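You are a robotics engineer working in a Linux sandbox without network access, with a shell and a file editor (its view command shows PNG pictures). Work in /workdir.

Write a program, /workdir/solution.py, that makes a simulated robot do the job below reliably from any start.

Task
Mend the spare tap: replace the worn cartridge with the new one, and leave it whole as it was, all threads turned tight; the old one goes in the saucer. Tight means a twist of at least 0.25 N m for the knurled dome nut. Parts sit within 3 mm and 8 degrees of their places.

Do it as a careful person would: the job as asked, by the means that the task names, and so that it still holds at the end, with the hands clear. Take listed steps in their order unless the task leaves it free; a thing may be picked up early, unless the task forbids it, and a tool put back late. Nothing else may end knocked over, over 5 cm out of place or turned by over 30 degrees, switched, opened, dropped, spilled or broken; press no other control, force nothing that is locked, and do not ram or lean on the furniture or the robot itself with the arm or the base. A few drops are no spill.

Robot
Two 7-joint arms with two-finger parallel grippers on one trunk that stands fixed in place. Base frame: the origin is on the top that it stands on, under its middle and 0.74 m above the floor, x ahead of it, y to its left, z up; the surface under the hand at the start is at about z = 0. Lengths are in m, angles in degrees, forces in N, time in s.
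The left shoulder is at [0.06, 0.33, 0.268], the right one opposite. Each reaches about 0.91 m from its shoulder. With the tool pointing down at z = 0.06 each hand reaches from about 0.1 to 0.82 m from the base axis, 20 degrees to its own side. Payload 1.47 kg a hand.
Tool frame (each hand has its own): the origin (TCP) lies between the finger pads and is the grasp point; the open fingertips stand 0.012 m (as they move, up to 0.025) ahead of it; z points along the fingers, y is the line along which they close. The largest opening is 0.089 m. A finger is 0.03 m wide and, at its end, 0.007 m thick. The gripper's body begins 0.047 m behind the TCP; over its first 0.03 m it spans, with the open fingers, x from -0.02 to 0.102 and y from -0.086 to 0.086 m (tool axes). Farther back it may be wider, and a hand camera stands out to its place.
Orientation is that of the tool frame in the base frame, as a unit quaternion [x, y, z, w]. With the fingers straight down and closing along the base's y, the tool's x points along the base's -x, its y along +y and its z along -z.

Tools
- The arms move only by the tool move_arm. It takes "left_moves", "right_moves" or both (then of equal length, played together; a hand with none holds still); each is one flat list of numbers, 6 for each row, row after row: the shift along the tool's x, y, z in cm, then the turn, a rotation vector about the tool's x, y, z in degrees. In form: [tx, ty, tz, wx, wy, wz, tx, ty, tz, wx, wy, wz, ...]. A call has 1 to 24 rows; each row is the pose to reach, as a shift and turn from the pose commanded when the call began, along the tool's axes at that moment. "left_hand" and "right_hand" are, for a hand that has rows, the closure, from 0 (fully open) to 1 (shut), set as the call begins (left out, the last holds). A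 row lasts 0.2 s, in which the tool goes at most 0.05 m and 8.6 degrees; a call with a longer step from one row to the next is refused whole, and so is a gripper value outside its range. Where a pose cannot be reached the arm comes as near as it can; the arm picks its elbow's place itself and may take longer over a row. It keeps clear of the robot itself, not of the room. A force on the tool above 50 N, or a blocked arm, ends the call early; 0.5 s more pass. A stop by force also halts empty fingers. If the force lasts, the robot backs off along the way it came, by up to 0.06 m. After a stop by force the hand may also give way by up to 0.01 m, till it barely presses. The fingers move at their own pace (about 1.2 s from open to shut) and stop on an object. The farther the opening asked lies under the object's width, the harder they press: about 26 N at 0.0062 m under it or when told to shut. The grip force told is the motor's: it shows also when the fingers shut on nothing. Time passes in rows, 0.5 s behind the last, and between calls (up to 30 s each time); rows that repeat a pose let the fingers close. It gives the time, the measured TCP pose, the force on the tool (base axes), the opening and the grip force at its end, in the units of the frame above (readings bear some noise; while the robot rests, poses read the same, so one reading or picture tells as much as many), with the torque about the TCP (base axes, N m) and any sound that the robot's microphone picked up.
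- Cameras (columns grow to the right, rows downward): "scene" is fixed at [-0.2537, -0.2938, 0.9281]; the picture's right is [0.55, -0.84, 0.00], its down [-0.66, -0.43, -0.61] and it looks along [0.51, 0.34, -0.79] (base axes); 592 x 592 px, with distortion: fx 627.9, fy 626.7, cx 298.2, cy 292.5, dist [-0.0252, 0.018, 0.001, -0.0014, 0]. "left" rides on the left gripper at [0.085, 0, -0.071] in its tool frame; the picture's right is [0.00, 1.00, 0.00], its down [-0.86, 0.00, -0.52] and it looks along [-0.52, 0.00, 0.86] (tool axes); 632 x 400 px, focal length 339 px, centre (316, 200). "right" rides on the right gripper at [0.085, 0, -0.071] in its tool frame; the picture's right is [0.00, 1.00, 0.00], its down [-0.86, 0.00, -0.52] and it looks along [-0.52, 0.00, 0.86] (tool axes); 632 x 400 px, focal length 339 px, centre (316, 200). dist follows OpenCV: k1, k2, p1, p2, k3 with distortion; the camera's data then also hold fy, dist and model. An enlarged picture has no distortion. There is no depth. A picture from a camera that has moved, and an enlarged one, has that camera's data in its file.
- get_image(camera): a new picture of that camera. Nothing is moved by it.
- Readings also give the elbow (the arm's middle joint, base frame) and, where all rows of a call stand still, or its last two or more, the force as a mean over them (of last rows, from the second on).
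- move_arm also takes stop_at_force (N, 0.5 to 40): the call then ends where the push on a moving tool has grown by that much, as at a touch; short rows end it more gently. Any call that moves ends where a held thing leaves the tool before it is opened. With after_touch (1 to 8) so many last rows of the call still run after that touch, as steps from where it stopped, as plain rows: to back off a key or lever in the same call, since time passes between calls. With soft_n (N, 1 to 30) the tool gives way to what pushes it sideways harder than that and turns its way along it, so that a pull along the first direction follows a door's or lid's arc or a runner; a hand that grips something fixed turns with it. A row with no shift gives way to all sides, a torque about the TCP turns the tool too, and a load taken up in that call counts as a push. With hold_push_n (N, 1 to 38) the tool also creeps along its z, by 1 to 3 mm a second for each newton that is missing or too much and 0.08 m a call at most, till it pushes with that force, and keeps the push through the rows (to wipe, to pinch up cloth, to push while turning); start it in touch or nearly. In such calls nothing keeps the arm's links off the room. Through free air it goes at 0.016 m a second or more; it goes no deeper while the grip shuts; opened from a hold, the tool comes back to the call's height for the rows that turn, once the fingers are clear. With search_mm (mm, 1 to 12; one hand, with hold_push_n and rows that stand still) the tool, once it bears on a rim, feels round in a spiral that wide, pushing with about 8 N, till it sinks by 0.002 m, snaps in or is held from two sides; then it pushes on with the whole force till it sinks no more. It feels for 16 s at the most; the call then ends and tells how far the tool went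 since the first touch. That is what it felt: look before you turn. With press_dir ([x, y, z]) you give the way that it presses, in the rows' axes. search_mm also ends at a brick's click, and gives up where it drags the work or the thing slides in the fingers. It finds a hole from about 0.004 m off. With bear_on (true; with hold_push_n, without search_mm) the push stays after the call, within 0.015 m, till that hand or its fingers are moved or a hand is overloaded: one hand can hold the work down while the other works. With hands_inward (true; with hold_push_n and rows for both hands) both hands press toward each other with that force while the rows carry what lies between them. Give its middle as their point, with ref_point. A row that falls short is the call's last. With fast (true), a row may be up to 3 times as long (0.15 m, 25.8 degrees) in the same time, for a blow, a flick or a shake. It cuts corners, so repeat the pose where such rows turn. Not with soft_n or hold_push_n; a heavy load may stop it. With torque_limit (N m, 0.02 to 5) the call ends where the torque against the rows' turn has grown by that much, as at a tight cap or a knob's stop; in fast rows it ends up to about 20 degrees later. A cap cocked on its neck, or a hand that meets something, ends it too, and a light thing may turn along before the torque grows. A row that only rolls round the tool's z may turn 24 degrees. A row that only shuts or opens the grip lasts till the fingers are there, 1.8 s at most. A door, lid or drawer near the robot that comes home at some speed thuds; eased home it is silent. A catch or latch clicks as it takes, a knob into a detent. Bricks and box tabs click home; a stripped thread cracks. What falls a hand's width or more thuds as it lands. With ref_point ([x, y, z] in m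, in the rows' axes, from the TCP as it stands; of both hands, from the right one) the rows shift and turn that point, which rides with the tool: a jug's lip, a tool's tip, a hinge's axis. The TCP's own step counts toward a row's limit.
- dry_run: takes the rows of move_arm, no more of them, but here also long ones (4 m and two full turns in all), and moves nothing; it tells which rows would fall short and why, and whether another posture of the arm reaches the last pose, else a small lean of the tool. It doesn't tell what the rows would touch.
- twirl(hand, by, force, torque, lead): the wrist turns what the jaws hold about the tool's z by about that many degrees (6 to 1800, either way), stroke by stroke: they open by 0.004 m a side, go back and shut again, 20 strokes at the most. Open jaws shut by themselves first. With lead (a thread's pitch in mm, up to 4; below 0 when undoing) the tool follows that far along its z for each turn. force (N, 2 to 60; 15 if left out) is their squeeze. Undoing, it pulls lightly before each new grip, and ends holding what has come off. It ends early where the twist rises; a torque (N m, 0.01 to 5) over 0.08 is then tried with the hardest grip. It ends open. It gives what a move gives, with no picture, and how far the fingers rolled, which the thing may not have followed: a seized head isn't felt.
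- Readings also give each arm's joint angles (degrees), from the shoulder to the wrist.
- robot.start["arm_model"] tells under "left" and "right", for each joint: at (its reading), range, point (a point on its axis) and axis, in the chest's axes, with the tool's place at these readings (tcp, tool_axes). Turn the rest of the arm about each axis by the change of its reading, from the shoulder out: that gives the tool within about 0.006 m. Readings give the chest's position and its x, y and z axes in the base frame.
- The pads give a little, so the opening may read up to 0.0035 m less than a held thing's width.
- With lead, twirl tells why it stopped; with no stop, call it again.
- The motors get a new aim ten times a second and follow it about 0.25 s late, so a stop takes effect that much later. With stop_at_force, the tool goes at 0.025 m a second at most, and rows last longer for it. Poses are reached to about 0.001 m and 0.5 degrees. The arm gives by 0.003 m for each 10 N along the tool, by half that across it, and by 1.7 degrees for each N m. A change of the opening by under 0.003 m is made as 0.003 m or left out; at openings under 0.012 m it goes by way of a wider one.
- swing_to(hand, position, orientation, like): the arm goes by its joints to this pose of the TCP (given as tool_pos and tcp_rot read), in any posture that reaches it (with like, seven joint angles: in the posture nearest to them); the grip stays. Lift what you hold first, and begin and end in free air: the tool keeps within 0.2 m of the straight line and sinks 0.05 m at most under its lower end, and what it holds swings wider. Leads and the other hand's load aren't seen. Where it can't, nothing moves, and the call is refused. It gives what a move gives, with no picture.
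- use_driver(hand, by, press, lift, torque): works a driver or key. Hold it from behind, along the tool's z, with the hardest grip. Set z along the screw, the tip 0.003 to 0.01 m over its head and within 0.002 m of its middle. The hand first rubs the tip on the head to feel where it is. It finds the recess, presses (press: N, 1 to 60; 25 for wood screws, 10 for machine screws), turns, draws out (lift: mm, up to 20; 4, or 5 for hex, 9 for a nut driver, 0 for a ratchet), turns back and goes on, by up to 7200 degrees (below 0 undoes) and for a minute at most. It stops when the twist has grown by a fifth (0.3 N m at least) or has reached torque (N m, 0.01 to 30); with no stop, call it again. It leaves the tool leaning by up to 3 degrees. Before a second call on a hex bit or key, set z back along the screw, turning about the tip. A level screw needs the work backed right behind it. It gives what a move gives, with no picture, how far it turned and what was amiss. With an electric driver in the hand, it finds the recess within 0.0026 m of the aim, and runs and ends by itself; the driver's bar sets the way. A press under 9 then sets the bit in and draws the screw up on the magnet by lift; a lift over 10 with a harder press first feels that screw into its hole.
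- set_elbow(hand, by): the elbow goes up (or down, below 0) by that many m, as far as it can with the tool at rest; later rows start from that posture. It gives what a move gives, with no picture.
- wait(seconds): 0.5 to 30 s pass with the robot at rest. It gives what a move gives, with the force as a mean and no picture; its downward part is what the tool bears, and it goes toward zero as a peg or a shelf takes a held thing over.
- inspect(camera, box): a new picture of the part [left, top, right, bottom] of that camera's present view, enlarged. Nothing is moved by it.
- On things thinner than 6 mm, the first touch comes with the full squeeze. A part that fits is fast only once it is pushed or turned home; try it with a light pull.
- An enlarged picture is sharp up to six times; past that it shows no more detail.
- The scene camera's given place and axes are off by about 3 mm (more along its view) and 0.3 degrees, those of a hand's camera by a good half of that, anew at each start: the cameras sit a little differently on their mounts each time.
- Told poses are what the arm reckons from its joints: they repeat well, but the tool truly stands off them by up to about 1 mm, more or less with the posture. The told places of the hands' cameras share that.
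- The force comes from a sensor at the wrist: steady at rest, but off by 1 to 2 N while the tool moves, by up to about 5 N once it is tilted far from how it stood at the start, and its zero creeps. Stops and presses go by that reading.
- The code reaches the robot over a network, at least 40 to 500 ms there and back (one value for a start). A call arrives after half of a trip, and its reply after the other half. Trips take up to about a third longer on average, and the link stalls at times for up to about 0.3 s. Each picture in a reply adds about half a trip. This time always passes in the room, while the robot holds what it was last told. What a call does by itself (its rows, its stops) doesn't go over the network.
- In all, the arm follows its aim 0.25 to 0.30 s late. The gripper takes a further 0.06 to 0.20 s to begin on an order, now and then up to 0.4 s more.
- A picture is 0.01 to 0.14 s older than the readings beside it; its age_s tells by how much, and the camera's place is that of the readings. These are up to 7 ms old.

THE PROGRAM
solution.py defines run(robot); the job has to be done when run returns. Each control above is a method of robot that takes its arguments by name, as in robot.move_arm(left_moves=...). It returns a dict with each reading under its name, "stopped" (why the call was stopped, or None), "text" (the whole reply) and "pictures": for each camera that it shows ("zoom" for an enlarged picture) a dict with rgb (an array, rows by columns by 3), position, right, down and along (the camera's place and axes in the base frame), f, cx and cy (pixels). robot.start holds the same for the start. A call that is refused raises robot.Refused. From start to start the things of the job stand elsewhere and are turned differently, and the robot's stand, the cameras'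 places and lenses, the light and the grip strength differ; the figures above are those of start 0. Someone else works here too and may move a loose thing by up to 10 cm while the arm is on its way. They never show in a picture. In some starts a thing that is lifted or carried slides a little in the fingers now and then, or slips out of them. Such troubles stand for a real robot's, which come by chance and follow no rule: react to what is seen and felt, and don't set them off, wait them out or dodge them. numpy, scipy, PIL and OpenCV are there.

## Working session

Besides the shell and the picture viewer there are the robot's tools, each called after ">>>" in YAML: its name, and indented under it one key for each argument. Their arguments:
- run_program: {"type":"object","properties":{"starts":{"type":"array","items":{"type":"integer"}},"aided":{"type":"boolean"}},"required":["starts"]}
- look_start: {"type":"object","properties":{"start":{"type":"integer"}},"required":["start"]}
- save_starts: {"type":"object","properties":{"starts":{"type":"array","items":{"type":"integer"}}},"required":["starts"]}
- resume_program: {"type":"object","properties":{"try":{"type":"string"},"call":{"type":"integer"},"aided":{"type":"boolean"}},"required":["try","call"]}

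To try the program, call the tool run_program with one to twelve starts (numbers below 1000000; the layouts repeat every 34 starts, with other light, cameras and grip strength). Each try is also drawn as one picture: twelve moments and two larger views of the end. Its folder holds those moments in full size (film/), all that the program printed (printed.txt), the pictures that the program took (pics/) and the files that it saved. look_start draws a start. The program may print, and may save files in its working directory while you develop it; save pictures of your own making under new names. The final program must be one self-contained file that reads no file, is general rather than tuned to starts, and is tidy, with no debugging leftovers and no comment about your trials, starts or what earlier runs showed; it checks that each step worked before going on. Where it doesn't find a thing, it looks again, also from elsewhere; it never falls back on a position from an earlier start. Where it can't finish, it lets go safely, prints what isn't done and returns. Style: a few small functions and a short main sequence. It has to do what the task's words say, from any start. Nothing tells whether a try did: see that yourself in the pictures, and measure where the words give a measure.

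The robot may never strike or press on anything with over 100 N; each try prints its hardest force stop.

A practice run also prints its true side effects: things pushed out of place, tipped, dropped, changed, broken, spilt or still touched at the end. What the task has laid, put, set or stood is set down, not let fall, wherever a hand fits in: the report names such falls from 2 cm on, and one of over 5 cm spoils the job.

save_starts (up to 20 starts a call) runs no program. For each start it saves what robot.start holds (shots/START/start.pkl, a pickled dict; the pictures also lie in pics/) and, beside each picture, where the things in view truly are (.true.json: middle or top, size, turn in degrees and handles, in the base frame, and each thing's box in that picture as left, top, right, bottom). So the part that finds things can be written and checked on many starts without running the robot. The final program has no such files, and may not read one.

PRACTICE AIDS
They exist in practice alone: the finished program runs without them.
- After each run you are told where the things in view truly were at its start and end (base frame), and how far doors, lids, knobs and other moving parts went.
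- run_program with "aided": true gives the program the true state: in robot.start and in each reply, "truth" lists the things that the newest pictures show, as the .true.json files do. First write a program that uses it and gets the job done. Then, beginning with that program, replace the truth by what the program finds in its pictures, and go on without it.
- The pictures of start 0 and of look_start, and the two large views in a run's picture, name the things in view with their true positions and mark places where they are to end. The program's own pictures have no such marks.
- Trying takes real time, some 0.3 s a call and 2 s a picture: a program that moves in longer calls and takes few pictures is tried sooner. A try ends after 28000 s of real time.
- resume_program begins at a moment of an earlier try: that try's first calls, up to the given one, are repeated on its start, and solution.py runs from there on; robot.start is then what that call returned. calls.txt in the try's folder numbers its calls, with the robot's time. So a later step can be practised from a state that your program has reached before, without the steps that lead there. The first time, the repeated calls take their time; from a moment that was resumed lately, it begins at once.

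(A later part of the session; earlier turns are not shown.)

```bash
cd /workdir/dev && cat job.py
```

```text
# ---------------------------------------------------------------- handling

def on_tap(place):
    return place[2, 3] > 0.085


def headroom(name, place):
    """How high above its place a part is carried in and out."""
    return PARTS[name].draw + 0.02 if on_tap(place) else CARRY


def effort(arm, grips, width, places):
    """For each grip, the cost of the best posture at one of the places."""
    goals = [place @ grip for grip in grips for place in places]
    return arm.postures(goals, width + PLAY, seeds=12, alone=True)[1].reshape(len(grips), -1).min(1)


def lowest(pose, balls):
    return (apply(pose, balls[:, :3])[:, 2] - balls[:, 3]).min()


def ways_down(name, grip, width):
    """Attitudes in which a part so held can be set down and comes to rest, and their cost; the most upright come first."""
    part, hand, ways = PARTS[name], np.vstack([hand_balls(width), hand_balls(width + PLAY)]), []
    for axis, lean in [("y", lean) for lean in range(-35, 80, 5)] + [("x", lean) for lean in range(-60, 61, 5) if lean]:
        pose = part.set_on(np.zeros(3), DOWN @ turn(axis, lean) @ inv(grip))
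        tilt = tilt_of(pose)
        rest = 0 if tilt < part.topple else 90 if 68 < tilt < 100 else 180 if tilt > 150 else None
        if rest is not None and lowest(pose @ grip, hand) > -0.004 and (name != "handle" or abs(pose[2, 0]) < 0.3):
            ways.append((0.5 * rest + 0.3 * abs(tilt - rest) + 0.005 * lean ** 2, pose))
    return sorted(ways, key=lambda way: way[0])


def rough_grips(name, place, width):
    """Grips on a part, however it lies, at its holds of that width; they cost more the less they hold and set right."""
    part, grips, costs = PARTS[name], [], []
    ajar, shut = hand_balls(width + PLAY), hand_balls(width)
    floor, skin = min(part.foot(place)[2], 0.126), part.edges[::3, 0]

    def purchase(grip):
        """How much of the hold lies between the pads."""
        x, _, z = apply(inv(grip) @ hold, np.linspace((0, 0, -0.01), (0, 0, 0.01), 11)).T
        points = apply(inv(grip), skin)[None]
        clear = lowest(place @ grip, shut) > floor + 0.002 and gaps(points, 0, ajar) > 0.002 and gaps(points, 0, shut) > -0.0055
        return np.all(clear) * ((abs(x) < 0.013) & (z < 0.019)).mean() - 0.5 * abs(x.mean()) - 0.5 * abs(z.mean() - 0.012)

    for hold in part.holds[width]:
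        if abs((place @ hold)[2, 1]) < (0.2 if width > 0.02 else 0.6):
            down = np.degrees(np.arctan2(*-(place @ hold)[2, [0, 2]]))
            for lean in range(-30, 70, 15):
                grip = max((hold @ turn("y", down + lean) @ frame((side, 0, -depth))
                            for depth in np.arange(0.01, 0.03, 0.003) for side in np.arange(-0.016, 0.017, 0.004)), key=purchase)
                if purchase(grip) > 0.3:
                    grips.append(grip)
                    costs.append(20 * (1 - purchase(grip)) + min([100] + [way[0] for way in ways_down(name, grip, width)]))
    return grips, np.array(costs)


def best_grips(arm, name, rough=False, targets=None):
    """The least cost of gripping the part and having it at one of the targets, and the width and the grips that go with it."""
    part, place, found = PARTS[name], arm.bench.places[name], [(np.inf, 0, [])]
    arm.bench.wanted = name
    for width in part.holds if rough else [part.width]:
        grips, costs = rough_grips(name, place, width) if rough else (part.grips, 0)
        if grips:
            costs += effort(arm, grips, width, [place]) + RANDOM.uniform(0, 2 * rough + arm.bench.tries, len(grips))
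            if targets:
                costs += np.minimum(effort(arm, grips, width, targets), 50)
            found.append((costs.min(), width, [grip for grip, cost in zip(grips, costs) if cost <= costs.min() + 1.5]))
    return min(found, key=lambda choice: choice[0])


def take_hold(arm, name, rough=False, targets=None):
    """Hover over the part, see where it is now, and shut the jaws on it."""
    bench = arm.bench
    for _ in range(5):
        place = planned = bench.places[name]
        _, width, grips = best_grips(arm, name, rough, targets)
        if not grips:
            raise Blocked(f"the {arm.side} hand has no grip on the {name}")
        arm.jaws(width + PLAY)
        grip = grips[arm.approach([place @ grip for grip in grips], width + PLAY)]
        if not on_tap(place):
            place = measure(bench, arm.side, bench.picture(arm.side), name, place)
            if place is None:
                raise bench.lose(name)
        shift, spin = step_between(planned, place)
        there = norm(shift) < 0.012 and norm(spin) < 15
        bench.places[name] = place = planned if there and tilt_of(planned) > 1 else place
        if there:
            break
    else:
        raise Trouble(f"the {name} was never found twice in one place")
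    goal = place @ grip
    arm.move(goal @ up(-0.05), stop_at_force=12 if rough else None)
    if arm.move(goal, stop_at_force=8)["stopped"] and norm(arm.pose[:3, 3] - goal[:3, 3]) > 0.005 * rough:
        raise bench.lose(name)
    arm.jaws(0)
    arm.holds, arm.grip, arm.width, arm.rough = name, inv(bench.places.pop(name)) @ arm.pose, width, rough
    check_hold(arm)


def release(arm):
    """Note that the part has left the hand, about where the hand is; its name."""
    name, arm.holds = arm.holds, None
    arm.bench.places[name] = arm.pose @ inv(arm.grip)
    return name


def check_hold(arm):
    if abs(arm["opening"] - arm.width) > 0.0045:
        raise arm.bench.lose(release(arm))


def lift(arm):
    """Draw the part up, straight and slowly, till it is free."""
    name, place = arm.holds, arm.pose @ inv(arm.grip)
    goal = up(headroom(name, place)) @ arm.pose
    arm.move(goal, step=0.005, stop_at_force=20)
    check_hold(arm)
    if arm.pose[2, 3] < goal[2, 3] - 0.01:
        arm.move(place @ arm.grip, stop_at_force=20)
        let_go(arm, place)
        arm.bench.lose(name)
        raise Trouble(f"the {name} does not come up")


def carry_over(arm, places):
    """Bring the held part over one of the places, and return that one."""
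    try:
        return places[arm.approach([place @ arm.grip for place in places], arm.width + PLAY, up(headroom(arm.holds, places[0])))]
    finally:
        check_hold(arm)


def feel_down(arm, place, start):
    """Lower the held part toward the place till it touches; how far above the place it then is."""
    goal = place @ arm.grip
    arm.settle(up(headroom(arm.holds, place)) @ goal)
    touched = (arm.move(up(start) @ goal, stop_at_force=6)["stopped"]
               or arm.move(up(-0.018 if arm.rough else -0.008) @ goal, step=0.0015, stop_at_force=3)["stopped"])
    check_hold(arm)
    return arm.pose[2, 3] - goal[2, 3] if touched else -np.inf


def let_go(arm, place):
    arm.bench.places[release(arm)] = place
    arm.jaws(arm.width + PLAY)
    arm.move(arm.pose @ up(-RISE))


def set_down(arm, place, within=0.025):
    """Lower the part that hovers over the place, and let go if it meets the surface there."""
    if not -0.02 < feel_down(arm, place, 0.008) < within:
        arm.move(up(CARRY) @ place @ arm.grip)
        return False
    let_go(arm, place)
    return True


def put_aside(arm):
    """Set the held part on a free spot of the bench, as upright as the grip allows; failing that, straight below."""
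    bench, name = arm.bench, arm.holds
    spots = list(islice(bench.free_spots(bench.arms if bench.tries else [arm]), 12))
    ways = ways_down(name, arm.grip, arm.width)
    for _, attitude in ways[:3] + ways[3::4]:
        choices = [[frame(spot) @ turn("z", yaw) @ attitude for yaw in range(0, 360, 30)] for spot, _ in spots]
        choices = [[place for place in places if bench.has_room(name, place)] for places in choices]
        costs = [effort(arm, [arm.grip], arm.width, places)[0] - 40 * merit if places else np.inf
                 for places, (_, merit) in zip(choices, spots)]
        for k in np.argsort(costs)[:min(2, np.isfinite(costs).sum())]:
            with suppress(Blocked):
                if set_down(arm, carry_over(arm, choices[k])):
                    bench.places[name] = standing(*bench.places[name][:2, 3], 0, yaw_of(bench.places[name]))
                    return bench.lose(name) if arm.rough else None
    arm.move(up(-arm.pose[2, 3]) @ arm.pose, step=0.004, stop_at_force=4)
    let_go(arm, arm.pose @ inv(arm.grip))
    raise bench.lose(name)


def move_aside(bench, name):
    """Take the part, however it lies and with whichever arm, to a free spot."""
    arm = best_arm(bench, lambda arm: best_grips(arm, name, rough=True)[0])
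    take_hold(arm, name, rough=True)
    lift(arm)
    put_aside(arm)
    search(bench, name)


def stand_up(bench, name):
    """Stand a part that has fallen over, or into the saucer, on a free spot."""
    for _ in range(5):
        place = bench.places[name]
        if tilt_of(place) < 1 and not bench.in_saucer(PARTS[name].foot(place), 0.02):
            return
        move_aside(bench, name)
    raise Trouble(f"the {name} cannot be stood up")


def fetch(bench, name, targets=None):
    """Take the part up by its proper grip, first moving it if it stands awkwardly; the arm that holds it."""
    for _ in range(3):
        stand_up(bench, name)
        with suppress(Blocked):
            arm = best_arm(bench, lambda arm: best_grips(arm, name, targets=targets)[0] if targets else 0)
            take_hold(arm, name, targets=targets)
            lift(arm)
            return arm
        move_aside(bench, name)
    raise Trouble(f"the {name} cannot be taken")


def insert(arm, within):
    """Lower the held part into its seat and let go; where it catches on the mouth, feel round for the way in."""
    seat = carry_over(arm, [seat_of(arm.bench, arm.holds)])
    height = feel_down(arm, seat, PARTS[arm.holds].draw + 0.012)
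    if height > within:
        arm.rows([[0.0] * 6] * 3, hold_push_n=10, search_mm=4, press_dir=(-arm.pose[2, :3]).tolist())
        height = arm.pose[2, 3] - (seat @ arm.grip)[2, 3]
    if not -0.004 < height < within:
        lift(arm)
        raise Trouble(f"the {arm.holds} does not go in")
    let_go(arm, seat)


def press_on(arm, top, force):
    """Press with shut fingers on what stands on the tap; how far above `top` they met it, and whether it snapped."""
    goal = standing(*arm.bench.places["tap"][:2, 3], top + 0.025, yaw_of(arm.aim)) @ DOWN
    arm.jaws(0)
    arm.move(up(0.03) @ goal)
    arm.move(up(-0.004) @ goal, step=0.002, stop_at_force=4)
    met = arm.pose[2, 3] - goal[2, 3]
    reply = arm.rows([[0.0] * 6] * 8, hold_push_n=force)
    arm.move(up(0.06) @ goal)
    return met, "snap" in reply["text"]


def feel_axis(arm):
    """Jaws that are shut on the nut draw the tool onto the tap's axis, along the line on which they close."""
    tap, across = arm.bench.places["tap"], arm.pose[:2, 1]
    tap[:2, 3] += 0.5 * across * (across @ (arm.pose[:2, 3] - tap[:2, 3]))


def wind_back(arm, way, height):
    """Open, roll back, and shut on the nut again at that height; how far the hand can then roll that way."""
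    opening = arm.width + 0.014
    arm.jaws(opening)
    low, high = arm.free_roll(opening)
    arm.roll(high if way < 0 else low)
    arm.settle(standing(*arm.bench.places["tap"][:2, 3], height, yaw_of(arm.aim)) @ DOWN)
    arm.jaws(0)
    check_hold(arm)
    feel_axis(arm)
    return way * (high - low)


def comes_off(arm):
    """Try the nut with a light pull."""
    start, before = arm.aim, arm["wrist_force"][2]
    arm.move(up(0.004) @ start, step=0.002)
    if arm["wrist_force"][2] > before - 5:
        return True
    arm.move(start)
    return False


def unscrew(arm, turns):
    """Undo the gripped nut by at least so many turns and till it comes off, and lift it."""
    height, done = arm.aim[2, 3], 0
    while done < turns or not comes_off(arm):
        if done > 8:
            raise Trouble("the nut does not come undone")
        stroke = wind_back(arm, -1, height + PITCH * done)
        arm.roll(stroke, sink=PITCH * stroke / 360)
        feel_axis(arm)
        done -= stroke / 360
    lift(arm)


def screw_down(arm, height):
    """Turn the gripped nut down till it resists; the number of turns."""
    done = 0
    while done < 8:
        stroke = wind_back(arm, 1, height + PITCH * max(0, 3 - done))
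        before = arm.q[6]
        stopped = arm.roll(stroke, hold_push_n=4, torque_limit=0.2)["stopped"]
        done += abs(arm.q[6] - before) / (2 * np.pi)
        if stopped:
            return done
    raise Trouble("the nut does not take on the thread")


# ---------------------------------------------------------------- the steps

def find_the_things(bench):
    bench.places.clear()
    survey(bench)

    def cost(arm):
        nut, new = (best_grips(arm, name)[0] for name in ("nut", "new cartridge"))
        return 2 * nut + min(new, 15) + min(effort(arm, CARTRIDGE.grips, 0.01, spun(bench.places["saucer"], 90)).min(), 6)

    bench.main = None
    bench.main = best_arm(bench, cost)
    calibrate(bench.main)


def take_off_the_handle(bench):
    stand_up(bench, "handle")
    if on_tap(bench.places["handle"]):
        put_aside(fetch(bench, "handle"))


def take_off_the_nut(bench):
    stand_up(bench, "nut")
    if on_tap(bench.places["nut"]):
        arm = best_arm(bench, lambda arm: 0)
        take_hold(arm, "nut")
        unscrew(arm, 2.5 * (bench.tries == 0))
        put_aside(arm)


def put_the_worn_cartridge_in_the_saucer(bench):
    name = "worn cartridge"
    if bench.tries > 3 and bench.in_saucer(CARTRIDGE.foot(bench.places[name]), -0.01):
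        return
    arm = fetch(bench, name, spun(bench.places["saucer"]))
    for _ in range(4):
        planned = bench.places["saucer"]
        place = carry_over(arm, spun(up(0.004) @ planned))
        seen = measure(bench, arm.side, bench.picture(arm.side), "saucer", planned)
        if seen is None or norm(seen[:2, 3] - planned[:2, 3]) < 0.012:
            break
        bench.places["saucer"] = seen
    if not set_down(arm, place, 0.015):
        raise bench.lose("saucer")
    confirm(arm, name)
    confirm(arm, "saucer")
    if not bench.in_saucer(CARTRIDGE.foot(bench.places[name]), -0.01):
        raise Trouble("the worn cartridge is not in the saucer")


def fit_the_new_cartridge(bench):
    name = "new cartridge"
    if not bench.tries:
        bench.lose(name)
        search(bench, name)
    arm = fetch(bench, name, [seat_of(bench, name)])
    insert(arm, 0.009)
    met = press_on(arm, 0.162, 8)[0]
    if not -0.0035 < met < 0.002:
        raise bench.lose(name)


def screw_the_nut_on_tight(bench):
    seat = seat_of(bench, "nut")
    if norm(bench.places["nut"][:3, 3] - seat[:3, 3]) < 0.007:
        arm = best_arm(bench, lambda arm: 0)
        take_hold(arm, "nut")
        unscrew(arm, 0)
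    else:
        arm = fetch(bench, "nut")
    seat = carry_over(arm, spun(seat))
    if not 0 < feel_down(arm, seat, 0.035) < 0.016:
        raise Trouble("the nut does not sit on the thread")
    turns = screw_down(arm, (seat @ arm.grip)[2, 3])
    if turns < 2.2:
        unscrew(arm, turns)
        raise Trouble("the nut stuck early")
    for _ in range(10):
        if arm["torque"][2] > 0.36:
            return let_go(arm, seat)
        arm.roll(2.5, step=1)
    raise Trouble("the nut does not come tight")


def press_the_handle_on(bench):
    arm = fetch(bench, "handle", [seat_of(bench, "handle")])
    insert(arm, 0.011)
    top = press_on(arm, 0.171, 26)
    if not top[1] and not press_on(arm, 0.171, 34)[1]:
        raise bench.lose("handle")


def clear_hands(bench):
    """Leave both hands empty and in free air."""
    for arm in bench.arms:
        if arm.holds:
            if arm.pose[2, 3] < 0.17:
                lift(arm)
            put_aside(arm)
        elif arm.pose[2, 3] < 0.22:
            arm.jaws(max(arm["opening"] + 0.012, 0.03))
            arm.move(arm.pose @ up(-0.06), stop_at_force=15)


def attempt(step, bench):
    """Do the step; after any trouble clear the hands, find what is lost, and try again."""
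    for bench.tries in range(12):
        try:
            if bench.tries:
                clear_hands(bench)
            for name in list(bench.lost):
                search(bench, name)
            step(bench)
            return True
        except Trouble as trouble:
            print(f"{step.__name__}: {trouble}")
            if time.process_time() > bench.deadline:
                break
    return False


def run(robot):
    bench = Bench(robot)
    steps = [find_the_things, take_off_the_handle, take_off_the_nut, put_the_worn_cartridge_in_the_saucer,
             fit_the_new_cartridge, screw_the_nut_on_tight, press_the_handle_on]
    while steps and attempt(steps[0], bench):
        steps.pop(0)
    with suppress(Trouble):
        clear_hands(bench)
    print("Not done: " + ", ".join(step.__name__.replace("_", " ") for step in steps) if steps else "The tap is mended.")
```

```bash
cd /workdir && ls; cat mk.sh lg.sh sm.sh; cd dev; cat head.py kin.py parts.py
```

```text
__pycache__
dev
lg.sh
mk.sh
mont.py
pics
runs
shots
sm.sh
solution.py
start0
#!/bin/sh
cd /workdir/dev && cat head.py kin.py parts.py arm.py see.py bench.py look.py "$@" > ../solution.py && python3 -m py_compile ../solution.py
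#!/bin/sh
# usage: lg.sh run from to
sed -n "${2:-1},${3:-9999}p" runs/$1/log.txt | grep -v -e dry_run -e get_image -e ' inspect ' | sed -e 's/move_arm //; s/np.float64//g; s/array//g; s/stopped in row/row/; s/(left hand)//; s/(right hand)//; s/the force on the tool changed by as much as was asked.*//; s/  */ /g; s/stop_at_force/saf/; s/[lr][a-z]*_hand.: \([01].[0-9]\{1,2\}\)[0-9]*/h \1/' | cut -c1-${4:-200}
#!/bin/sh
# compact story of runs
for r in "$@"; do for d in runs/$r*; do echo "=== $d"; grep -e '^DROP' -e measured -e examined -e 'top ' -e gripped -e 'turns' -e REFUSED -e FAILED -e 'left the tool' -e 'trouble' -e '^## [a-z_]*_the_' -e move_aside -e Error $d/log.txt | uniq | sed -e 's/np.float64//g; s/  */ /g; s/F \[.*STOP/SLIP/; s/stopped (.*//; s/ is not where it should be/ lost/; s/cartridge/c./g; s/swing_to was refused: //' | cut -c1-${W:-150}; done; done
import time
from contextlib import suppress
from dataclasses import dataclass, replace
from itertools import islice

import cv2
import numpy as np
from numpy.linalg import inv, norm
from scipy import ndimage
from scipy.optimize import least_squares
from scipy.sparse.csgraph import dijkstra
from scipy.spatial.distance import cdist
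from scipy.spatial.transform import Rotation as Rot

WIDE = 0.089  # the gripper's largest opening
RISE = 0.085  # how far back from a grip the hand hovers
CARRY = 0.075  # the height at which a part passes over any other that stands on the bench
PLAY = 0.018  # how much wider than a part the jaws open
TALL, SLANT = 0.28, 0.4  # the leaflet's height, and how it leans back; assumed for whatever else stands on the bench
PARKED = np.radians([-150, 0, 90, 75, 0, 105, 0])
PATIENCE = 1800  # seconds of computing after which no step is tried again
RANDOM = np.random.default_rng(0)


class Trouble(Exception):
    """A step did not work out."""


class Blocked(Trouble):
    """An arm has no way to where it should go."""


# ---------------------------------------------------------------- geometry

def frame(position=(0, 0, 0), axes=np.eye(3)):
    pose = np.eye(4)
    pose[:3, :3], pose[:3, 3] = axes, position
    return pose


def turn(axis, degrees):
    return frame(axes=Rot.from_euler(axis, degrees, degrees=True).as_matrix())


def up(height):
    return frame((0, 0, height))


def standing(x, y, z, yaw):
    return frame((x, y, z)) @ turn("z", yaw)


def spun(pose, step=45):
    """The pose turned about the vertical through its origin, all the way round."""
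    return [frame(pose[:3, 3], turn("z", yaw)[:3, :3] @ pose[:3, :3]) for yaw in range(0, 360, step)]


def tilt_of(pose):
    return np.degrees(np.arccos(np.clip(pose[2, 2], -1, 1)))


def yaw_of(pose):
    return np.degrees(np.arctan2(pose[1, 0], pose[0, 0]))


def apply(pose, points):
    return np.asarray(points) @ pose[:3, :3].T + pose[:3, 3]


def step_between(start, end):
    """Shift (m) and rotation vector (degrees) from one pose to the other, in the first one's axes."""
    step = inv(start) @ end
    return step[:3, 3], Rot.from_matrix(step[:3, :3]).as_rotvec(degrees=True)


def beads(radius, *points):
    """Balls (x, y, z, r) that fill a tube through the points."""
    out = []
    for a, b in zip(points, points[1:] or points):
        a, b = np.array(a, float), np.array(b, float)
        out += list(np.linspace(a, b, 1 + int(np.ceil(norm(b - a) / (0.9 * radius)))))
    return np.c_[np.array(out), np.full(len(out), radius)]


def carried(pose, balls):
    return np.c_[apply(pose, balls[:, :3]), balls[:, 3]]


def gaps(centres, radii, balls):
    """Least gap between each set of balls (n, k, 3) and the other balls."""
    between = cdist(centres.reshape(-1, 3), balls[:, :3]) - balls[:, 3]
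    return (between.min(1).reshape(centres.shape[:2]) - radii).min(1)


def hand_balls(opening):
    """The gripper and its camera in the tool frame."""
    tip, y = 0.025 - 0.013 * (opening / WIDE) ** 2, opening / 2
    balls = [beads(0.038, (0, -0.02, -0.087), (0, 0.02, -0.087)), beads(0.044, (0, 0, -0.13)),
             beads(0.02, (-0.04, 0, -0.11)), beads(0.022, (0.083, 0, -0.071), (0.05, 0, -0.11))]
    for s in (-1, 1):
        balls += [beads(0.02, (0, s * (y + 0.022), -0.052)), beads(0.015, (0, s * (y + 0.008), tip - 0.035)),
                  beads(0.007, (-0.009, s * (y + 0.003), tip - 0.007), (0.009, s * (y + 0.003), tip - 0.007))]
    return np.vstack(balls)


DOWN = turn("x", 180)
CAMERA = frame((0.085, 0, -0.071)) @ turn("y", -31)  # in the tool frame; z is its line of sight
MAST = np.vstack([beads(0.02, (0, 0, 0.11), (-0.17, 0, 0.74)), beads(0.07, (-0.13, 0, 0.82)),
                  beads(0.048, (0, 0, 0), (0, 0, 0.06)),
                  beads(0.012, (-0.1, 0.013, 0.1), (0.068, 0.013, 0.1), (0.068, -0.013, 0.1), (-0.1, -0.013, 0.1))])


class Chain:
    """One arm's kinematics and outline, for many postures at once."""

    def __init__(self, model, chest):
        self.at = np.radians(model["at"])
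        self.low, self.high = np.radians(model["range"]).T
        self.point, self.axis = np.array(model["point"]) + chest, np.array(model["axis"])
        self.axis /= norm(self.axis, axis=1, keepdims=True)
        self.tool = frame(np.array(model["tcp"]) + chest, Rot.from_matrix(np.array(model["tool_axes"]).T).as_matrix())
        shoulder, top, elbow, wrist = self.point[1:5]
        side = self.axis[[1, 3, 5]] * self.axis[0, 2]
        upper = (top - shoulder) / norm(top - shoulder)
        fore = self.axis[4] * np.sign(self.axis[4] @ (wrist - elbow))
        housing, neck, root = shoulder + 0.085 * side[0], shoulder + 0.11 * upper, wrist - 0.255 * fore
        links = [beads(0.048, shoulder, housing), beads(0.046, housing + 0.05 * upper, housing + 0.11 * upper, neck),
                 beads(0.046, neck, top - 0.08 * upper, elbow, elbow - 0.085 * side[1]),
                 beads(0.043, elbow - 0.085 * side[1], root - 0.07 * side[1], root),
                 beads(0.04, root, wrist - 0.12 * fore, wrist - 0.06 * side[2], wrist),
                 beads(0.04, wrist, *apply(self.tool, [(0, 0, -0.247), (0, 0, -0.17)]))]
        self.balls = np.vstack(links)
        self.link = np.repeat(range(6), [len(balls) for balls in links])
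        self.column = beads(0.052, shoulder * (1, 1, 0), shoulder - (0, 0, 0.05))

    def frames(self, q):
        """How each link has moved, (n, 7, 4, 4)."""
        step = np.tile(np.eye(4), (len(q), 7, 1, 1))
        turns = Rot.from_rotvec(((q - self.at)[..., None] * self.axis).reshape(-1, 3))
        step[..., :3, :3] = turns.as_matrix().reshape(-1, 7, 3, 3)
        step[..., :3, 3] = self.point - np.einsum("nkij,kj->nki", step[..., :3, :3], self.point)
        for k in range(1, 7):
            step[:, k] = step[:, k - 1] @ step[:, k]
        return step

    def poses(self, q):
        return self.frames(q)[:, 6] @ self.tool

    def solve(self, goals, q, steps=30):
        """Postures near the seeds q for the goal poses, and which of them got there."""
        for _ in range(steps):
            f = self.frames(q)
            now = f[:, 6] @ self.tool
            spin = Rot.from_matrix(goals[..., :3, :3] @ now[:, :3, :3].transpose(0, 2, 1)).as_rotvec()
            error = np.c_[goals[..., :3, 3] - now[:, :3, 3], 0.2 * spin]
            axes = np.einsum("nkij,kj->nki", f[..., :3, :3], self.axis)
            points = np.einsum("nkij,kj->nki", f[..., :3, :3], self.point) + f[..., :3, 3]
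            jac = np.concatenate([np.cross(axes, now[:, None, :3, 3] - points), 0.2 * axes], 2)
            dq = (jac @ np.linalg.solve(jac.transpose(0, 2, 1) @ jac + 2e-4 * np.eye(6), error[..., None]))[..., 0]
            q = np.clip(q + dq / np.maximum(1, abs(dq).max(1, keepdims=True) / 0.5), self.low, self.high)
        return q, norm(error, axis=1) < 0.001

    def slack(self, q):
        """Degrees left to the nearest joint limit."""
        return np.degrees(np.minimum(q - self.low, self.high - q).min(-1))

    def outline(self, q, hand):
        """Centres (n, k, 3), radii and link numbers of the balls of the arm and of `hand`."""
        balls = np.vstack([self.balls, carried(self.tool, hand)])
        link = np.r_[self.link, np.full(len(hand), 6)]
        f = self.frames(q)[:, link]
        return np.einsum("nkij,kj->nki", f[..., :3, :3], balls[:, :3]) + f[..., :3, 3], balls[:, 3], link


# ---------------------------------------------------------------- the parts
# A part's frame lies under its axis; x points along the lever, the spout or the lug.

@dataclass
class Part:
    balls: np.ndarray  # its bulk
    edges: np.ndarray  # its looks
    clarity: float  # how well its edges agree with a good picture of it
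    colour: str  # at its middle
    middle: float  # the height of its middle
    rests: list  # the ways it can lie on a flat top
    seat: np.ndarray = None  # its place in the tap's frame
    width: float = 0  # between the jaws
    grips: list = ()  # poses of the tool on it as it stands upright
    draw: float = 0  # how far it has to rise from its seat to come free
    holds: dict = None  # for each width, the places where it can be held as it lies: z runs along it, y from jaw to jaw
    topple: float = 0  # the tilt from which it surely falls back upright

    def foot(self, pose):
        """The point under its middle, as high as its lowest point."""
        return np.r_[apply(pose, (0, 0, self.middle))[:2], apply(pose, self.edges[:, 0])[:, 2].min()]

    def set_on(self, point, attitude):
        return frame(point - self.foot(attitude)) @ attitude


def mesh(profile, sides=24, pose=np.eye(4)):
    """Short pieces of the edges of a shape turned from (radius, height): middle, run, and the normals of the faces beside."""
    angles = (np.arange(sides) + 0.5) * 2 * np.pi / sides
    v = apply(pose, [[(radius * np.cos(a), radius * np.sin(a), z) for a in angles] for radius, z in profile])
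    w = np.roll(v, -1, 1)
    n = np.cross(w[1:] - v[:-1], v[1:] - w[:-1])
    n /= norm(n, axis=2, keepdims=True)
    edges = np.vstack([np.stack([v, w, np.vstack([0 * n[:1], n]), np.vstack([n, 0 * n[:1]])], 2),
                       np.stack([v[:-1], v[1:], n, np.roll(n, 1, 1)], 2)]).reshape(-1, 4, 3)
    return np.array([(a + (b - a) * (k + 0.5) / count, (b - a) / count, one, other) for a, b, one, other in edges
                     for count in [int(np.ceil(norm(b - a) / 0.007))] for k in range(count)])


def block(pose, size):
    return mesh([(0.707, 0), (0.707, 1), (0, 1)], 4, pose @ np.diag([*size, 1]))


def grip_at(height, yaw, lean=0):
    """The tool's pose on a part, leaning about the middle of the pads' ends."""
    return up(height - 0.015) @ turn("z", yaw) @ DOWN @ turn("y", lean) @ up(-0.017 if lean else -0.015)


UPRIGHT = np.eye(4)
DOTS = np.array([(0, 0.0034, 0.027), (0, -0.0034, 0.027)])  # the handle's red and blue dot
PITCH = 0.0015  # of the nut's thread
LUG = (0.0195, 0.021)  # radius and height of its middle
LEVER = frame((0.021, 0, 0.024)) @ turn("y", 79)  # z runs along it
HANDLE = Part(
    np.vstack([beads(0.022, (0, 0, 0.012)), beads(0.011, (0.025, 0, 0.025), (0.085, 0, 0.036))]),
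    np.vstack([mesh([(0.0055, 0), (0.021, 0), (0.021, 0.021), (0.0195, 0.0235), (0, 0.027)]), block(LEVER, (0.0065, 0.0145, 0.07)) * [[1], [0.5], [1], [1]]]),
    0.68, "pale", 0.013, [pose for rest in (UPRIGHT, turn("y", 9) @ turn("x", 90), turn("y", 9) @ turn("x", -90),
                                      turn("x", 180) @ turn("y", 9)) for pose in spun(rest, 10)],
    up(0.144), 0.042, [grip_at(0.024, yaw) for yaw in (0, 180)], 0.018,
    {0.042: spun(up(0.0105), 30), 0.0145: [LEVER @ up(along) @ turn("z", yaw) for along in (0.022, 0.055) for yaw in (0, 180)],
     0.0065: [LEVER @ up(along) @ turn("z", yaw) for along in (0.022, 0.055) for yaw in (90, -90)]}, 38)
CARTRIDGE = Part(
    np.vstack([beads(0.019, (0, 0, 0.015), (0, 0, 0.03)), beads(0.008, (0, 0, 0.057))]),
    np.vstack([mesh([(0, 0), (0.0172, 0), (0.0172, 0.0395), (0, 0.0395)]), mesh([(0.012, 0.04), (0.012, 0.046), (0, 0.046)], 16),
               mesh([(0.0058, 0.047), (0.0058, 0.065), (0, 0.065)], 10)]),
    0.68, "blue", 0.022, [UPRIGHT, *spun(turn("y", 90), 12)],
    standing(0, 0, 0.097, 90), 0.010, [grip_at(0.073, yaw, lean) for lean in (0, 25, -25) for yaw in (0, 90, -90, 180)],
    0.029, {0.0355: spun(up(0.029)), 0.0105: spun(up(0.06), 90)}, 24)
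PARTS = {
    "tap": Part(
        np.vstack([beads(0.026, (0, 0, 0.05), (0, 0, 0.105)), beads(0.014, (0.04, 0, 0.078), (0.175, 0, 0.125)),
                   beads(0.026, (-0.05, 0.02, 0.022), (0.05, 0.02, 0.022), (0.05, -0.02, 0.022), (-0.05, -0.02, 0.022)),
                   beads(0.018, (-0.05, -0.125, 0.012), (0, -0.04, 0.012), (0.05, -0.125, 0.012))]),
        np.vstack([block(UPRIGHT, (0.184, 0.088, 0.003)), block(up(0.043), (0.14, 0.088, 0.002)),
                   mesh([(0.029, 0.046), (0.029, 0.048), (0, 0.048)]), mesh([(0.021, 0.144), (0.021, 0.167), (0, 0.171)])]),
        0.6, "teal", 0.045, spun(UPRIGHT, 10)[:18]),
    "saucer": Part(
        np.array([(*apply(pose, (0.061, 0, 0.017)), 0.006) for pose in spun(UPRIGHT, 9)]),
        mesh([(0.055, 0), (0.064, 0.023), (0.061, 0.023)], 48), 0.75, "red", 0.01, [UPRIGHT]),
    "handle": HANDLE,
    "nut": Part(
        beads(0.026, (0, 0, 0.012)), mesh([(0.022, 0), (0.0255, 0), (0.0255, 0.022), (0.024, 0.0265), (0.02, 0.029), (0.0125, 0.029)]),
        0.82, "dark", 0.014, [UPRIGHT, DOWN, *spun(turn("y", 90), 15)],
        up(0.114), 0.051, [grip_at(0.023, yaw) for yaw in range(0, 360, 45)], 0.048, {0.051: spun(up(0.011))}, 35),
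    "worn cartridge": replace(CARTRIDGE, clarity=0.57, colour="pale"),
    "new cartridge": CARTRIDGE,
}
```

```bash
cd /workdir/dev && cat arm.py bench.py
```

```text
# ---------------------------------------------------------------- the arms

class Arm:
    """One arm: finds clear postures and ways, and runs them."""

    def __init__(self, bench, side):
        self.bench, self.side = bench, side
        self.chain = Chain(bench.state["arm_model"][side], np.array(bench.state["chest position"]))
        self.aim = self.pose  # the pose last commanded
        self.holds, self.grip, self.width = None, None, None  # the part in the jaws, the tool's pose on it, its width there
        self.rough = False  # whether that is a makeshift grip
        self.at_tap = None  # the posture in which the tap was measured

    def __getitem__(self, reading):
        return np.array(self.bench.state[f"{self.side}_{reading}"])

    @property
    def pose(self):
        return frame(self["tool_pos"], Rot.from_quat(self["tcp_rot"]).as_matrix())

    @property
    def q(self):
        return np.radians(self["joint angles"])

    def hand(self, opening=None):
        """Balls of the gripper and of what it holds."""
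        balls = hand_balls(self["opening"] if opening is None else opening)
        return np.vstack([balls, carried(inv(self.grip), PARTS[self.holds].balls)]) if self.holds else balls

    def bulk(self, q):
        """Balls of the arm in that posture, with the berth that the other arm has to give it."""
        centres, radii, _ = self.chain.outline(q[None], self.hand())
        return np.vstack([np.c_[centres[0], radii], self.chain.column]) + (0, 0, 0, 0.014)

    def room(self, q, hand, over=None, alone=False):
        """Least gaps (2, n) to the robot itself and to the bench, leaving out what is to be gripped at the point `over`."""
        centres, radii, link = self.chain.outline(q, hand)
        near, far, free = link <= 1, link >= 4, link >= 2
        own = norm(centres[:, near, None] - centres[:, None, far], axis=3) - radii[near, None] - radii[far]
        rest = np.vstack([MAST] + [arm.bulk(PARKED if alone else arm.q) for arm in self.bench.arms if arm is not self])
        robot = [own.min((1, 2)), gaps(centres, radii, rest), gaps(centres[:, free], radii[free], self.chain.column)]
        return np.array([np.min(robot, 0), self.bench.room(centres[:, free], radii[free], over)])

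    def postures(self, goals, opening, rise=RISE, seeds=20, like=None, alone=False):
        """For each goal pose, the best hover posture from which the hand can come down on it, and its cost."""
        goals = np.repeat(goals, seeds, 0)
        q = np.radians(RANDOM.uniform([-20, -60, -70, 90, -40, 30, -170], [20, 30, 70, 165, 40, 110, 170], (len(goals), 7)))
        dx, dy, _ = ((goals @ up(-0.25))[:, :3, 3] - self.chain.point[1]).T
        q[:, 0] += np.arctan2(dy, dx) * self.chain.axis[0, 2] - q[:, 2]
        q[::4, :6] = (self.q if like is None else like)[:6]
        low, good = self.chain.solve(goals, q)
        middle = self.chain.solve(goals @ up(-rise / 2), low, 10)[0]
        high, reached = self.chain.solve(goals @ up(-rise), middle, 10)
        gap = np.min([self.room(q, hand_balls(opening), goals[0, :3, 3] if rise else None, alone) for q in (low, middle, high)], 0)
        slack = self.chain.slack(np.array([low, high])).min(0)
        elbow = self.chain.frames(low)[:, 2, 2] @ np.r_[self.chain.point[3], 1]
        cost = ((np.maximum(0, 0.04 - gap) / 0.012) ** 2).sum(0) + np.maximum(0, 2 - slack / 10) ** 2 + 8 * (0.57 - elbow)
        cost += norm(high - low, axis=1) + 0.2 * norm(high - self.q, axis=1) + 30 * (1 + goals[:, 2, 2]) + abs(high[:, [2, 4]]).sum(1)
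        if like is not None:
            cost += norm((high - like)[:, :6], axis=1)
        good &= reached & (gap[0] > 0.002) & (gap[1] > 0.002 - 0.002 * min(self.bench.tries, 6)) & (slack > 3)
        good &= (high[:, 5] > 0) & (abs(high[:, [2, 4]]) < 1.7).all(1)
        cost[~good] = np.inf
        best = cost.reshape(-1, seeds).argmin(1) + np.arange(0, len(goals), seeds)
        return high[best], cost[best]

    def route(self, goal):
        """Postures on a clear way through the air to the goal posture: a roomy one, low with a part, if there is any."""
        for margin, height in ((0.03, 0.07 if self.holds else 0.25), (0.018, 0.18)):
            way = self.way_through(self.waypoints(goal, height), margin)
            if way is not None:
                return way
        raise Blocked(f"the {self.side} arm finds no clear way")

    def waypoints(self, goal, height):
        """The present posture, the goal posture, and others scattered between and above them."""
        ends, count = np.array([self.q, goal]), 500
        above = [self.chain.solve(up(rise) @ self.chain.poses(ends), ends, 15)[0] for rise in (0.05, 0.1, 0.16, 0.24, 0.32)]
        between = ends[0] + RANDOM.uniform(-0.2, 1.2, (count, 2)).clip(0, 1).repeat([6, 1], 1) * (ends[1] - ends[0])
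        between[::2, 6] = RANDOM.uniform(-2.8, 2.8, count // 2)
        poses = self.chain.poses(between)
        poses[:, :2, 3] += RANDOM.normal(0, 0.12, (count, 2))
        poses[:, 2, 3] = 0.09 + RANDOM.exponential(height, count)
        others = np.vstack([*above, self.chain.solve(poses, between + RANDOM.normal(0, 0.1, (count, 7)), 12)[0]])
        return np.vstack([ends, others[self.chain.slack(others) > 3]])

    def way_through(self, nodes, margin):
        """The shortest clear way from the first posture to the second by way of the others, or None."""
        hand, ends = self.hand(), nodes[:2]
        lean = min(0.65, -self.chain.poses(ends)[:, 2, 2].max() - 0.15) if self.holds else -0.35

        def margins(q):
            """The gaps to the robot, to the bench, and to the height below which something may have been put."""
            rows = self.chain.poses(q)[:, 2]
            return np.vstack([self.room(q, hand), (rows[:, :3] @ hand[:, :3].T + rows[:, 3:] - hand[:, 3]).min(1) + 0.035 - CARRY])

        def clear(q):
            need = np.minimum(margin, (at_ends + 0.02 * cdist(q, ends)).min(-1))
            return (margins(q) > need).all(0) & (-self.chain.poses(q)[:, 2, 2] > lean)

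        at_ends = margins(ends)[:, None] - 0.003
        nodes, weights = np.vstack([ends, nodes[2:][clear(nodes[2:])]]), (1, 1.5, 1, 1, 0.7, 0.7, 0.4)
        length, track, tried = cdist(nodes * weights, nodes * weights), self.chain.poses(nodes)[:, :3, 3], set()
        cost = (length + 4 * cdist(track, track) + 0.3) * (track[:, 2, None] + track[:, 2] if self.holds else 0.4)
        for _ in range(150):
            before, way = dijkstra(cost, indices=1, return_predecessors=True)[1], [0]
            while before[way[-1]] >= 0:
                way.append(before[way[-1]])
            if way == [0]:
                break
            legs = set(zip(way, way[1:])) - tried
            for a, b in legs:
                line = np.linspace(nodes[a], nodes[b], 3 + int(abs(nodes[a] - nodes[b]).max() / 0.04))
                barred = line[~clear(line)]
                if len(barred):
                    off = norm((nodes - barred[len(barred) // 2]) * weights, axis=1)
                    cost += 0.4 * np.exp((length - off - off[:, None]) / 0.07)  # shun every leg that passes near there
                    cost[a, b] = cost[b, a] = np.inf
                else:
                    tried.add((a, b))
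            if legs <= tried:
                return nodes[way[1:]]
        return None

    def swing(self, q, pose=None):
        """Go to the posture by the joints, in legs short enough to be taken as planned, and gently with a part."""
        line = self.chain.poses(np.linspace(self.q, q, 11))
        track = line[:, :3, 3]
        if (norm(track - np.linspace(track[0], track[-1], 11), axis=1).max() > 0.12
                or track[:, 2].min() < track[[0, -1], 2].min() - 0.03 or self.holds and norm(track[-1] - track[0]) > 0.09):
            self.swing((self.q + q) / 2)
            return self.swing(q, pose)
        pose = line[-1] if pose is None else pose
        reply = self.bench.call("swing_to", hand=self.side, position=pose[:3, 3].tolist(), like=np.degrees(q).tolist(),
                                orientation=Rot.from_matrix(pose[:3, :3]).as_quat().tolist())
        self.aim = self.pose if reply["stopped"] else pose
        if reply["stopped"]:
            raise Trouble(f"the {self.side} arm was stopped on its way")

    def travel(self, q, pose=None):
        for via in self.route(q)[:-1]:
            self.swing(via)
        self.swing(q, pose)

    def approach(self, goals, opening, above=None, rise=RISE):
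        """Hover at whichever of the goal poses is best to reach (`above` it, or back by `rise`), and return its number."""
        like = self.at_tap if goals[0][2, 3] > 0.11 and rise else None
        for seeds in (20, 80):
            hovers, costs = self.postures(goals, opening, rise, seeds, like)
            for k in np.argsort(costs)[:min(3, np.isfinite(costs).sum())]:
                pose = goals[k] @ up(-rise) if above is None else above @ goals[k]
                with suppress(Blocked):
                    self.travel(self.chain.solve(pose, hovers[[k]])[0][0], pose)
                    if self.reaches(goals[k]):
                        return k
        raise Blocked(f"the {self.side} arm cannot get there")

    def reaches(self, goal):
        shift, spin = step_between(self.aim, goal)
        return "short" not in self.bench.call("dry_run", **{f"{self.side}_moves": np.r_[100 * shift, spin].tolist()})["text"]

    def rows(self, rows, **options):
        reply = self.bench.call("move_arm", **{f"{self.side}_moves": np.ravel(rows).tolist()}, **options)
        last = frame(np.array(rows[-1][:3]) / 100, Rot.from_rotvec(rows[-1][3:], degrees=True).as_matrix())
        self.aim = self.pose if reply["stopped"] or "hold_push_n" in options else self.aim @ last
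        return reply

    def move(self, goal, step=0.02, **options):
        """Go straight to the pose, `step` a row."""
        while True:
            shift, spin = step_between(self.aim, goal)
            count = int(np.ceil(max(norm(shift) / step, norm(spin) / 8, 1)))
            reply = self.rows([np.r_[100 * shift, spin] * k / count for k in range(1, min(count, 24) + 1)], **options)
            if count <= 24 or reply["stopped"]:
                return reply

    def settle(self, goal):
        """Go to the pose in free air, and take up what error is left."""
        self.move(goal)
        if norm(self.pose[:3, 3] - goal[:3, 3]) > 0.0008:
            self.aim = self.pose
            self.move(goal)

    def roll(self, degrees, sink=0.0, step=24, **options):
        count = int(np.ceil(abs(degrees) / step)) or 1
        return self.rows([[0, 0, 100 * sink * k / count, 0, 0, degrees * k / count] for k in range(1, count + 1)], **options)

    def jaws(self, opening):
        self.rows([[0.0] * 6], **{f"{self.side}_hand": float(np.clip(1 - opening / WIDE, 0, 1))})

    def rolled(self, q, degrees):
        """The posture with the hand rolled about its z by the last joint alone."""
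        return q + np.multiply.outer(np.radians(degrees), np.eye(7)[6]) * np.sign(self.chain.axis[6] @ self.chain.tool[:3, 2])

    def free_roll(self, opening):
        """The ends of a clear roll of up to 240 degrees about the wrist's middle, from where the hand stands."""
        turns = np.arange(-350, 351, 5)
        q = self.rolled(self.q, turns)
        gap = self.room(q, np.vstack([carried(up(-rise), hand_balls(opening)) for rise in (0, 0.035, 0.07)]), self.pose[:3, 3])
        barred = (gap < np.minimum([[0.008], [0.015]], gap[:, turns == 0] - 0.002)).any(0) | (abs(q[:, 6]) > np.radians(165))
        low, high = turns[barred & (turns < 0)].max() + 5, turns[barred & (turns > 0)].min() - 5
        half = min(120, (high - low) / 2)
        middle = np.clip(turns[abs(q[:, 6]).argmin()], low + half, high - half)
        return middle - half, middle + half


# ---------------------------------------------------------------- the bench

CELL = 0.01
CELLS = np.stack(np.meshgrid(np.arange(-0.3, 0.7, CELL), np.arange(-0.7, 0.8, CELL), [0.0], indexing="ij"), -1)[:, :, 0]
AREA = patch(np.array([0.2, 0.05, 0]), 0.55)
AREA = AREA[abs(AREA[:, 0] - 0.2) < 0.3]  # where the things of the job may stand


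def at_cells(grid, points):
    """The map's values under the points."""
    index = np.rint((points[..., :2] - CELLS[0, 0, :2]) / CELL).astype(int).clip(0, np.array(grid.shape) - 1)
    return grid[index[..., 0], index[..., 1]]


def distance_to(cells):
    return ndimage.distance_transform_edt(~cells) * CELL


class Bench:
    """The link to the robot, and what is known of the things round it."""

    def __init__(self, robot):
        self.robot, self.state = robot, dict(robot.start)
        self.arms = [Arm(self, side) for side in ("right", "left")]
        self.deadline = time.process_time() + PATIENCE
        self.tries = 0  # how often the present step has failed
        self.main = None  # the arm that works at the tap
        self.places = {}  # the pose of each part that is not in a hand
        self.lost = {}  # for each part that has to be looked for, the point where it was last
        self.wanted = None  # the part that a hand is reaching for
        self.mounts = {camera: np.eye(4) for camera in ("scene", "left", "right")}  # corrections to the cameras' poses
        self.woods = {}  # the bench top's colour in each camera
        self.bare = np.zeros(CELLS.shape[:2], bool)  # where the top was seen bare
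        self.low = self.bare.copy()  # where the top or the floor was seen
        self.open = np.zeros(CELLS.shape[:2])  # distance to anything that may be tall

    def call(self, control, **arguments):
        try:
            reply = getattr(self.robot, control)(**arguments)
        except self.robot.Refused as refusal:
            raise Blocked(f"{control} was refused: {refusal}")
        self.state.update(reply)
        return reply

    def picture(self, camera):
        data = self.call("get_image", camera=camera)["pictures"][camera]
        ahead = (abs(CELLS[..., 0] - 0.17) < 0.12) & (abs(CELLS[..., 1]) < 0.3)
        view = Picture(data, self.mounts[camera], CELLS[self.bare | ahead], self.woods.get(camera))
        self.woods[camera] = view.wood
        return view

    def map_from(self, view):
        for seen, colour in ((self.bare, "wood"), (self.low, "warm")):
            seen |= view.sample(ndimage.binary_opening(view.masks[colour], np.ones((5, 5))), CELLS)
        self.chart()

    def zoom(self, camera, view, point, radius):
        """An enlarged picture of the surroundings of a point in the camera's present view."""
        half = np.clip(radius * view.scale(point), 33, view.size.min() / 2 - 1)
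        middle = np.clip(view.project(point), half, view.size - half - 1)
        box = np.r_[middle - half, middle + half].round().astype(int).tolist()
        return Picture(self.call("inspect", camera=camera, box=box)["pictures"]["zoom"], self.mounts[camera], wood=view.wood)

    def lose(self, name):
        self.lost[name] = PARTS[name].foot(self.places.pop(name))
        return Trouble(f"the {name} is not where it should be")

    def things(self, without=None):
        balls = [carried(place, PARTS[name].balls) for name, place in self.places.items() if name != without]
        return np.vstack([(9, 9, 9, 0), *balls])

    def beside(self, balls):
        """How far each cell of the map lies from the balls, seen from above."""
        return (cdist(CELLS[..., :2].reshape(-1, 2), balls[:, :2]) - balls[:, 3]).min(1).reshape(self.bare.shape)

    def chart(self):
        """Whatever hides a wide patch of the top, and is not known, may be tall."""
        known = self.beside(np.vstack([self.things(), MAST[MAST[:, 2] < 0.12]] + [arm.chain.column for arm in self.arms])) < 0.04
        self.open = distance_to(ndimage.binary_opening(~(self.low | known), np.ones((5, 5))))

    def room(self, centres, radii, over=None):
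        """Least gap from each set of balls to the bench and what stands on it."""
        things, x, z = self.things(), centres[..., 0], centres[..., 2]
        tall = [at_cells(self.open, centres), at_cells(self.open, centres - z[..., None] * (SLANT, 0, 0)), z - TALL]
        free = [np.max(tall, 0), x + 0.26, 0.58 - x, z]
        if over is not None:
            free[-1] = z + (radii < 0.02)
            things = self.things(self.wanted)
            things = things[(norm(things[:, :2] - over[:2], axis=1) > 0.035) | (over[2] < 0.11)]
        return np.minimum((np.min(free, 0) - radii).min(1), gaps(centres, radii, things))

    def in_saucer(self, points, margin=0.0):
        return "saucer" in self.places and norm((points - self.places["saucer"][:3, 3])[..., :2], axis=-1) < 0.06 + margin

    def floor(self, points):
        """The height of the bench top, the tap's bracket or the saucer under the points."""
        on_bracket = (abs(apply(inv(self.places["tap"]), points)[..., :2]) < (0.07, 0.044)).all(-1)
        return 0.045 * on_bracket + 0.004 * self.in_saucer(points)

    def resting(self, points):
        """Those of the points, set on the floor, where a part may have come to rest."""
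        points = np.c_[points[:, :2], self.floor(points)]
        free = gaps(points[:, None] + (0, 0, 0.02), 0, self.things()) > 0
        return points[free & (at_cells(distance_to(self.low), points) < 0.06)]

    def has_room(self, name, place):
        """Whether all of the part would there be over the bare top, clear of all else."""
        balls = carried(place, PARTS[name].balls)
        others = np.vstack([self.things(), MAST] + [arm.chain.column for arm in self.arms])
        return at_cells(self.open, balls).min() > 0.04 and gaps(balls[None, :, :3], balls[:, 3], others)[0] > 0.02

    def free_spots(self, arms):
        """Points of the bare top with room round them that the arms reach with ease, and their merit, best first."""
        edge = distance_to(ndimage.binary_opening(~self.bare, np.ones((2, 2))))
        clear = np.minimum(self.beside(np.vstack([self.things(), MAST])), self.open)
        merit = np.minimum(edge, 0.08) + np.minimum(clear, 0.12) - 0.2 * norm(CELLS - self.places["tap"][:3, 3], axis=2)
        merit += 0.3 * np.minimum(CELLS[..., 0], 0.15)
        for arm in arms:
            merit -= 0.5 * np.maximum(0, abs(norm(CELLS - arm.chain.column[0, :3], axis=2) - 0.42) - 0.15)
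        merit[(edge < 0.04) | (clear < 0.06)] = -9
        while merit.max() > -9:
            spot = CELLS[np.unravel_index(merit.argmax(), merit.shape)]
            yield spot, merit.max()
            merit[norm(CELLS - spot, axis=2) < 0.06] = -9
```

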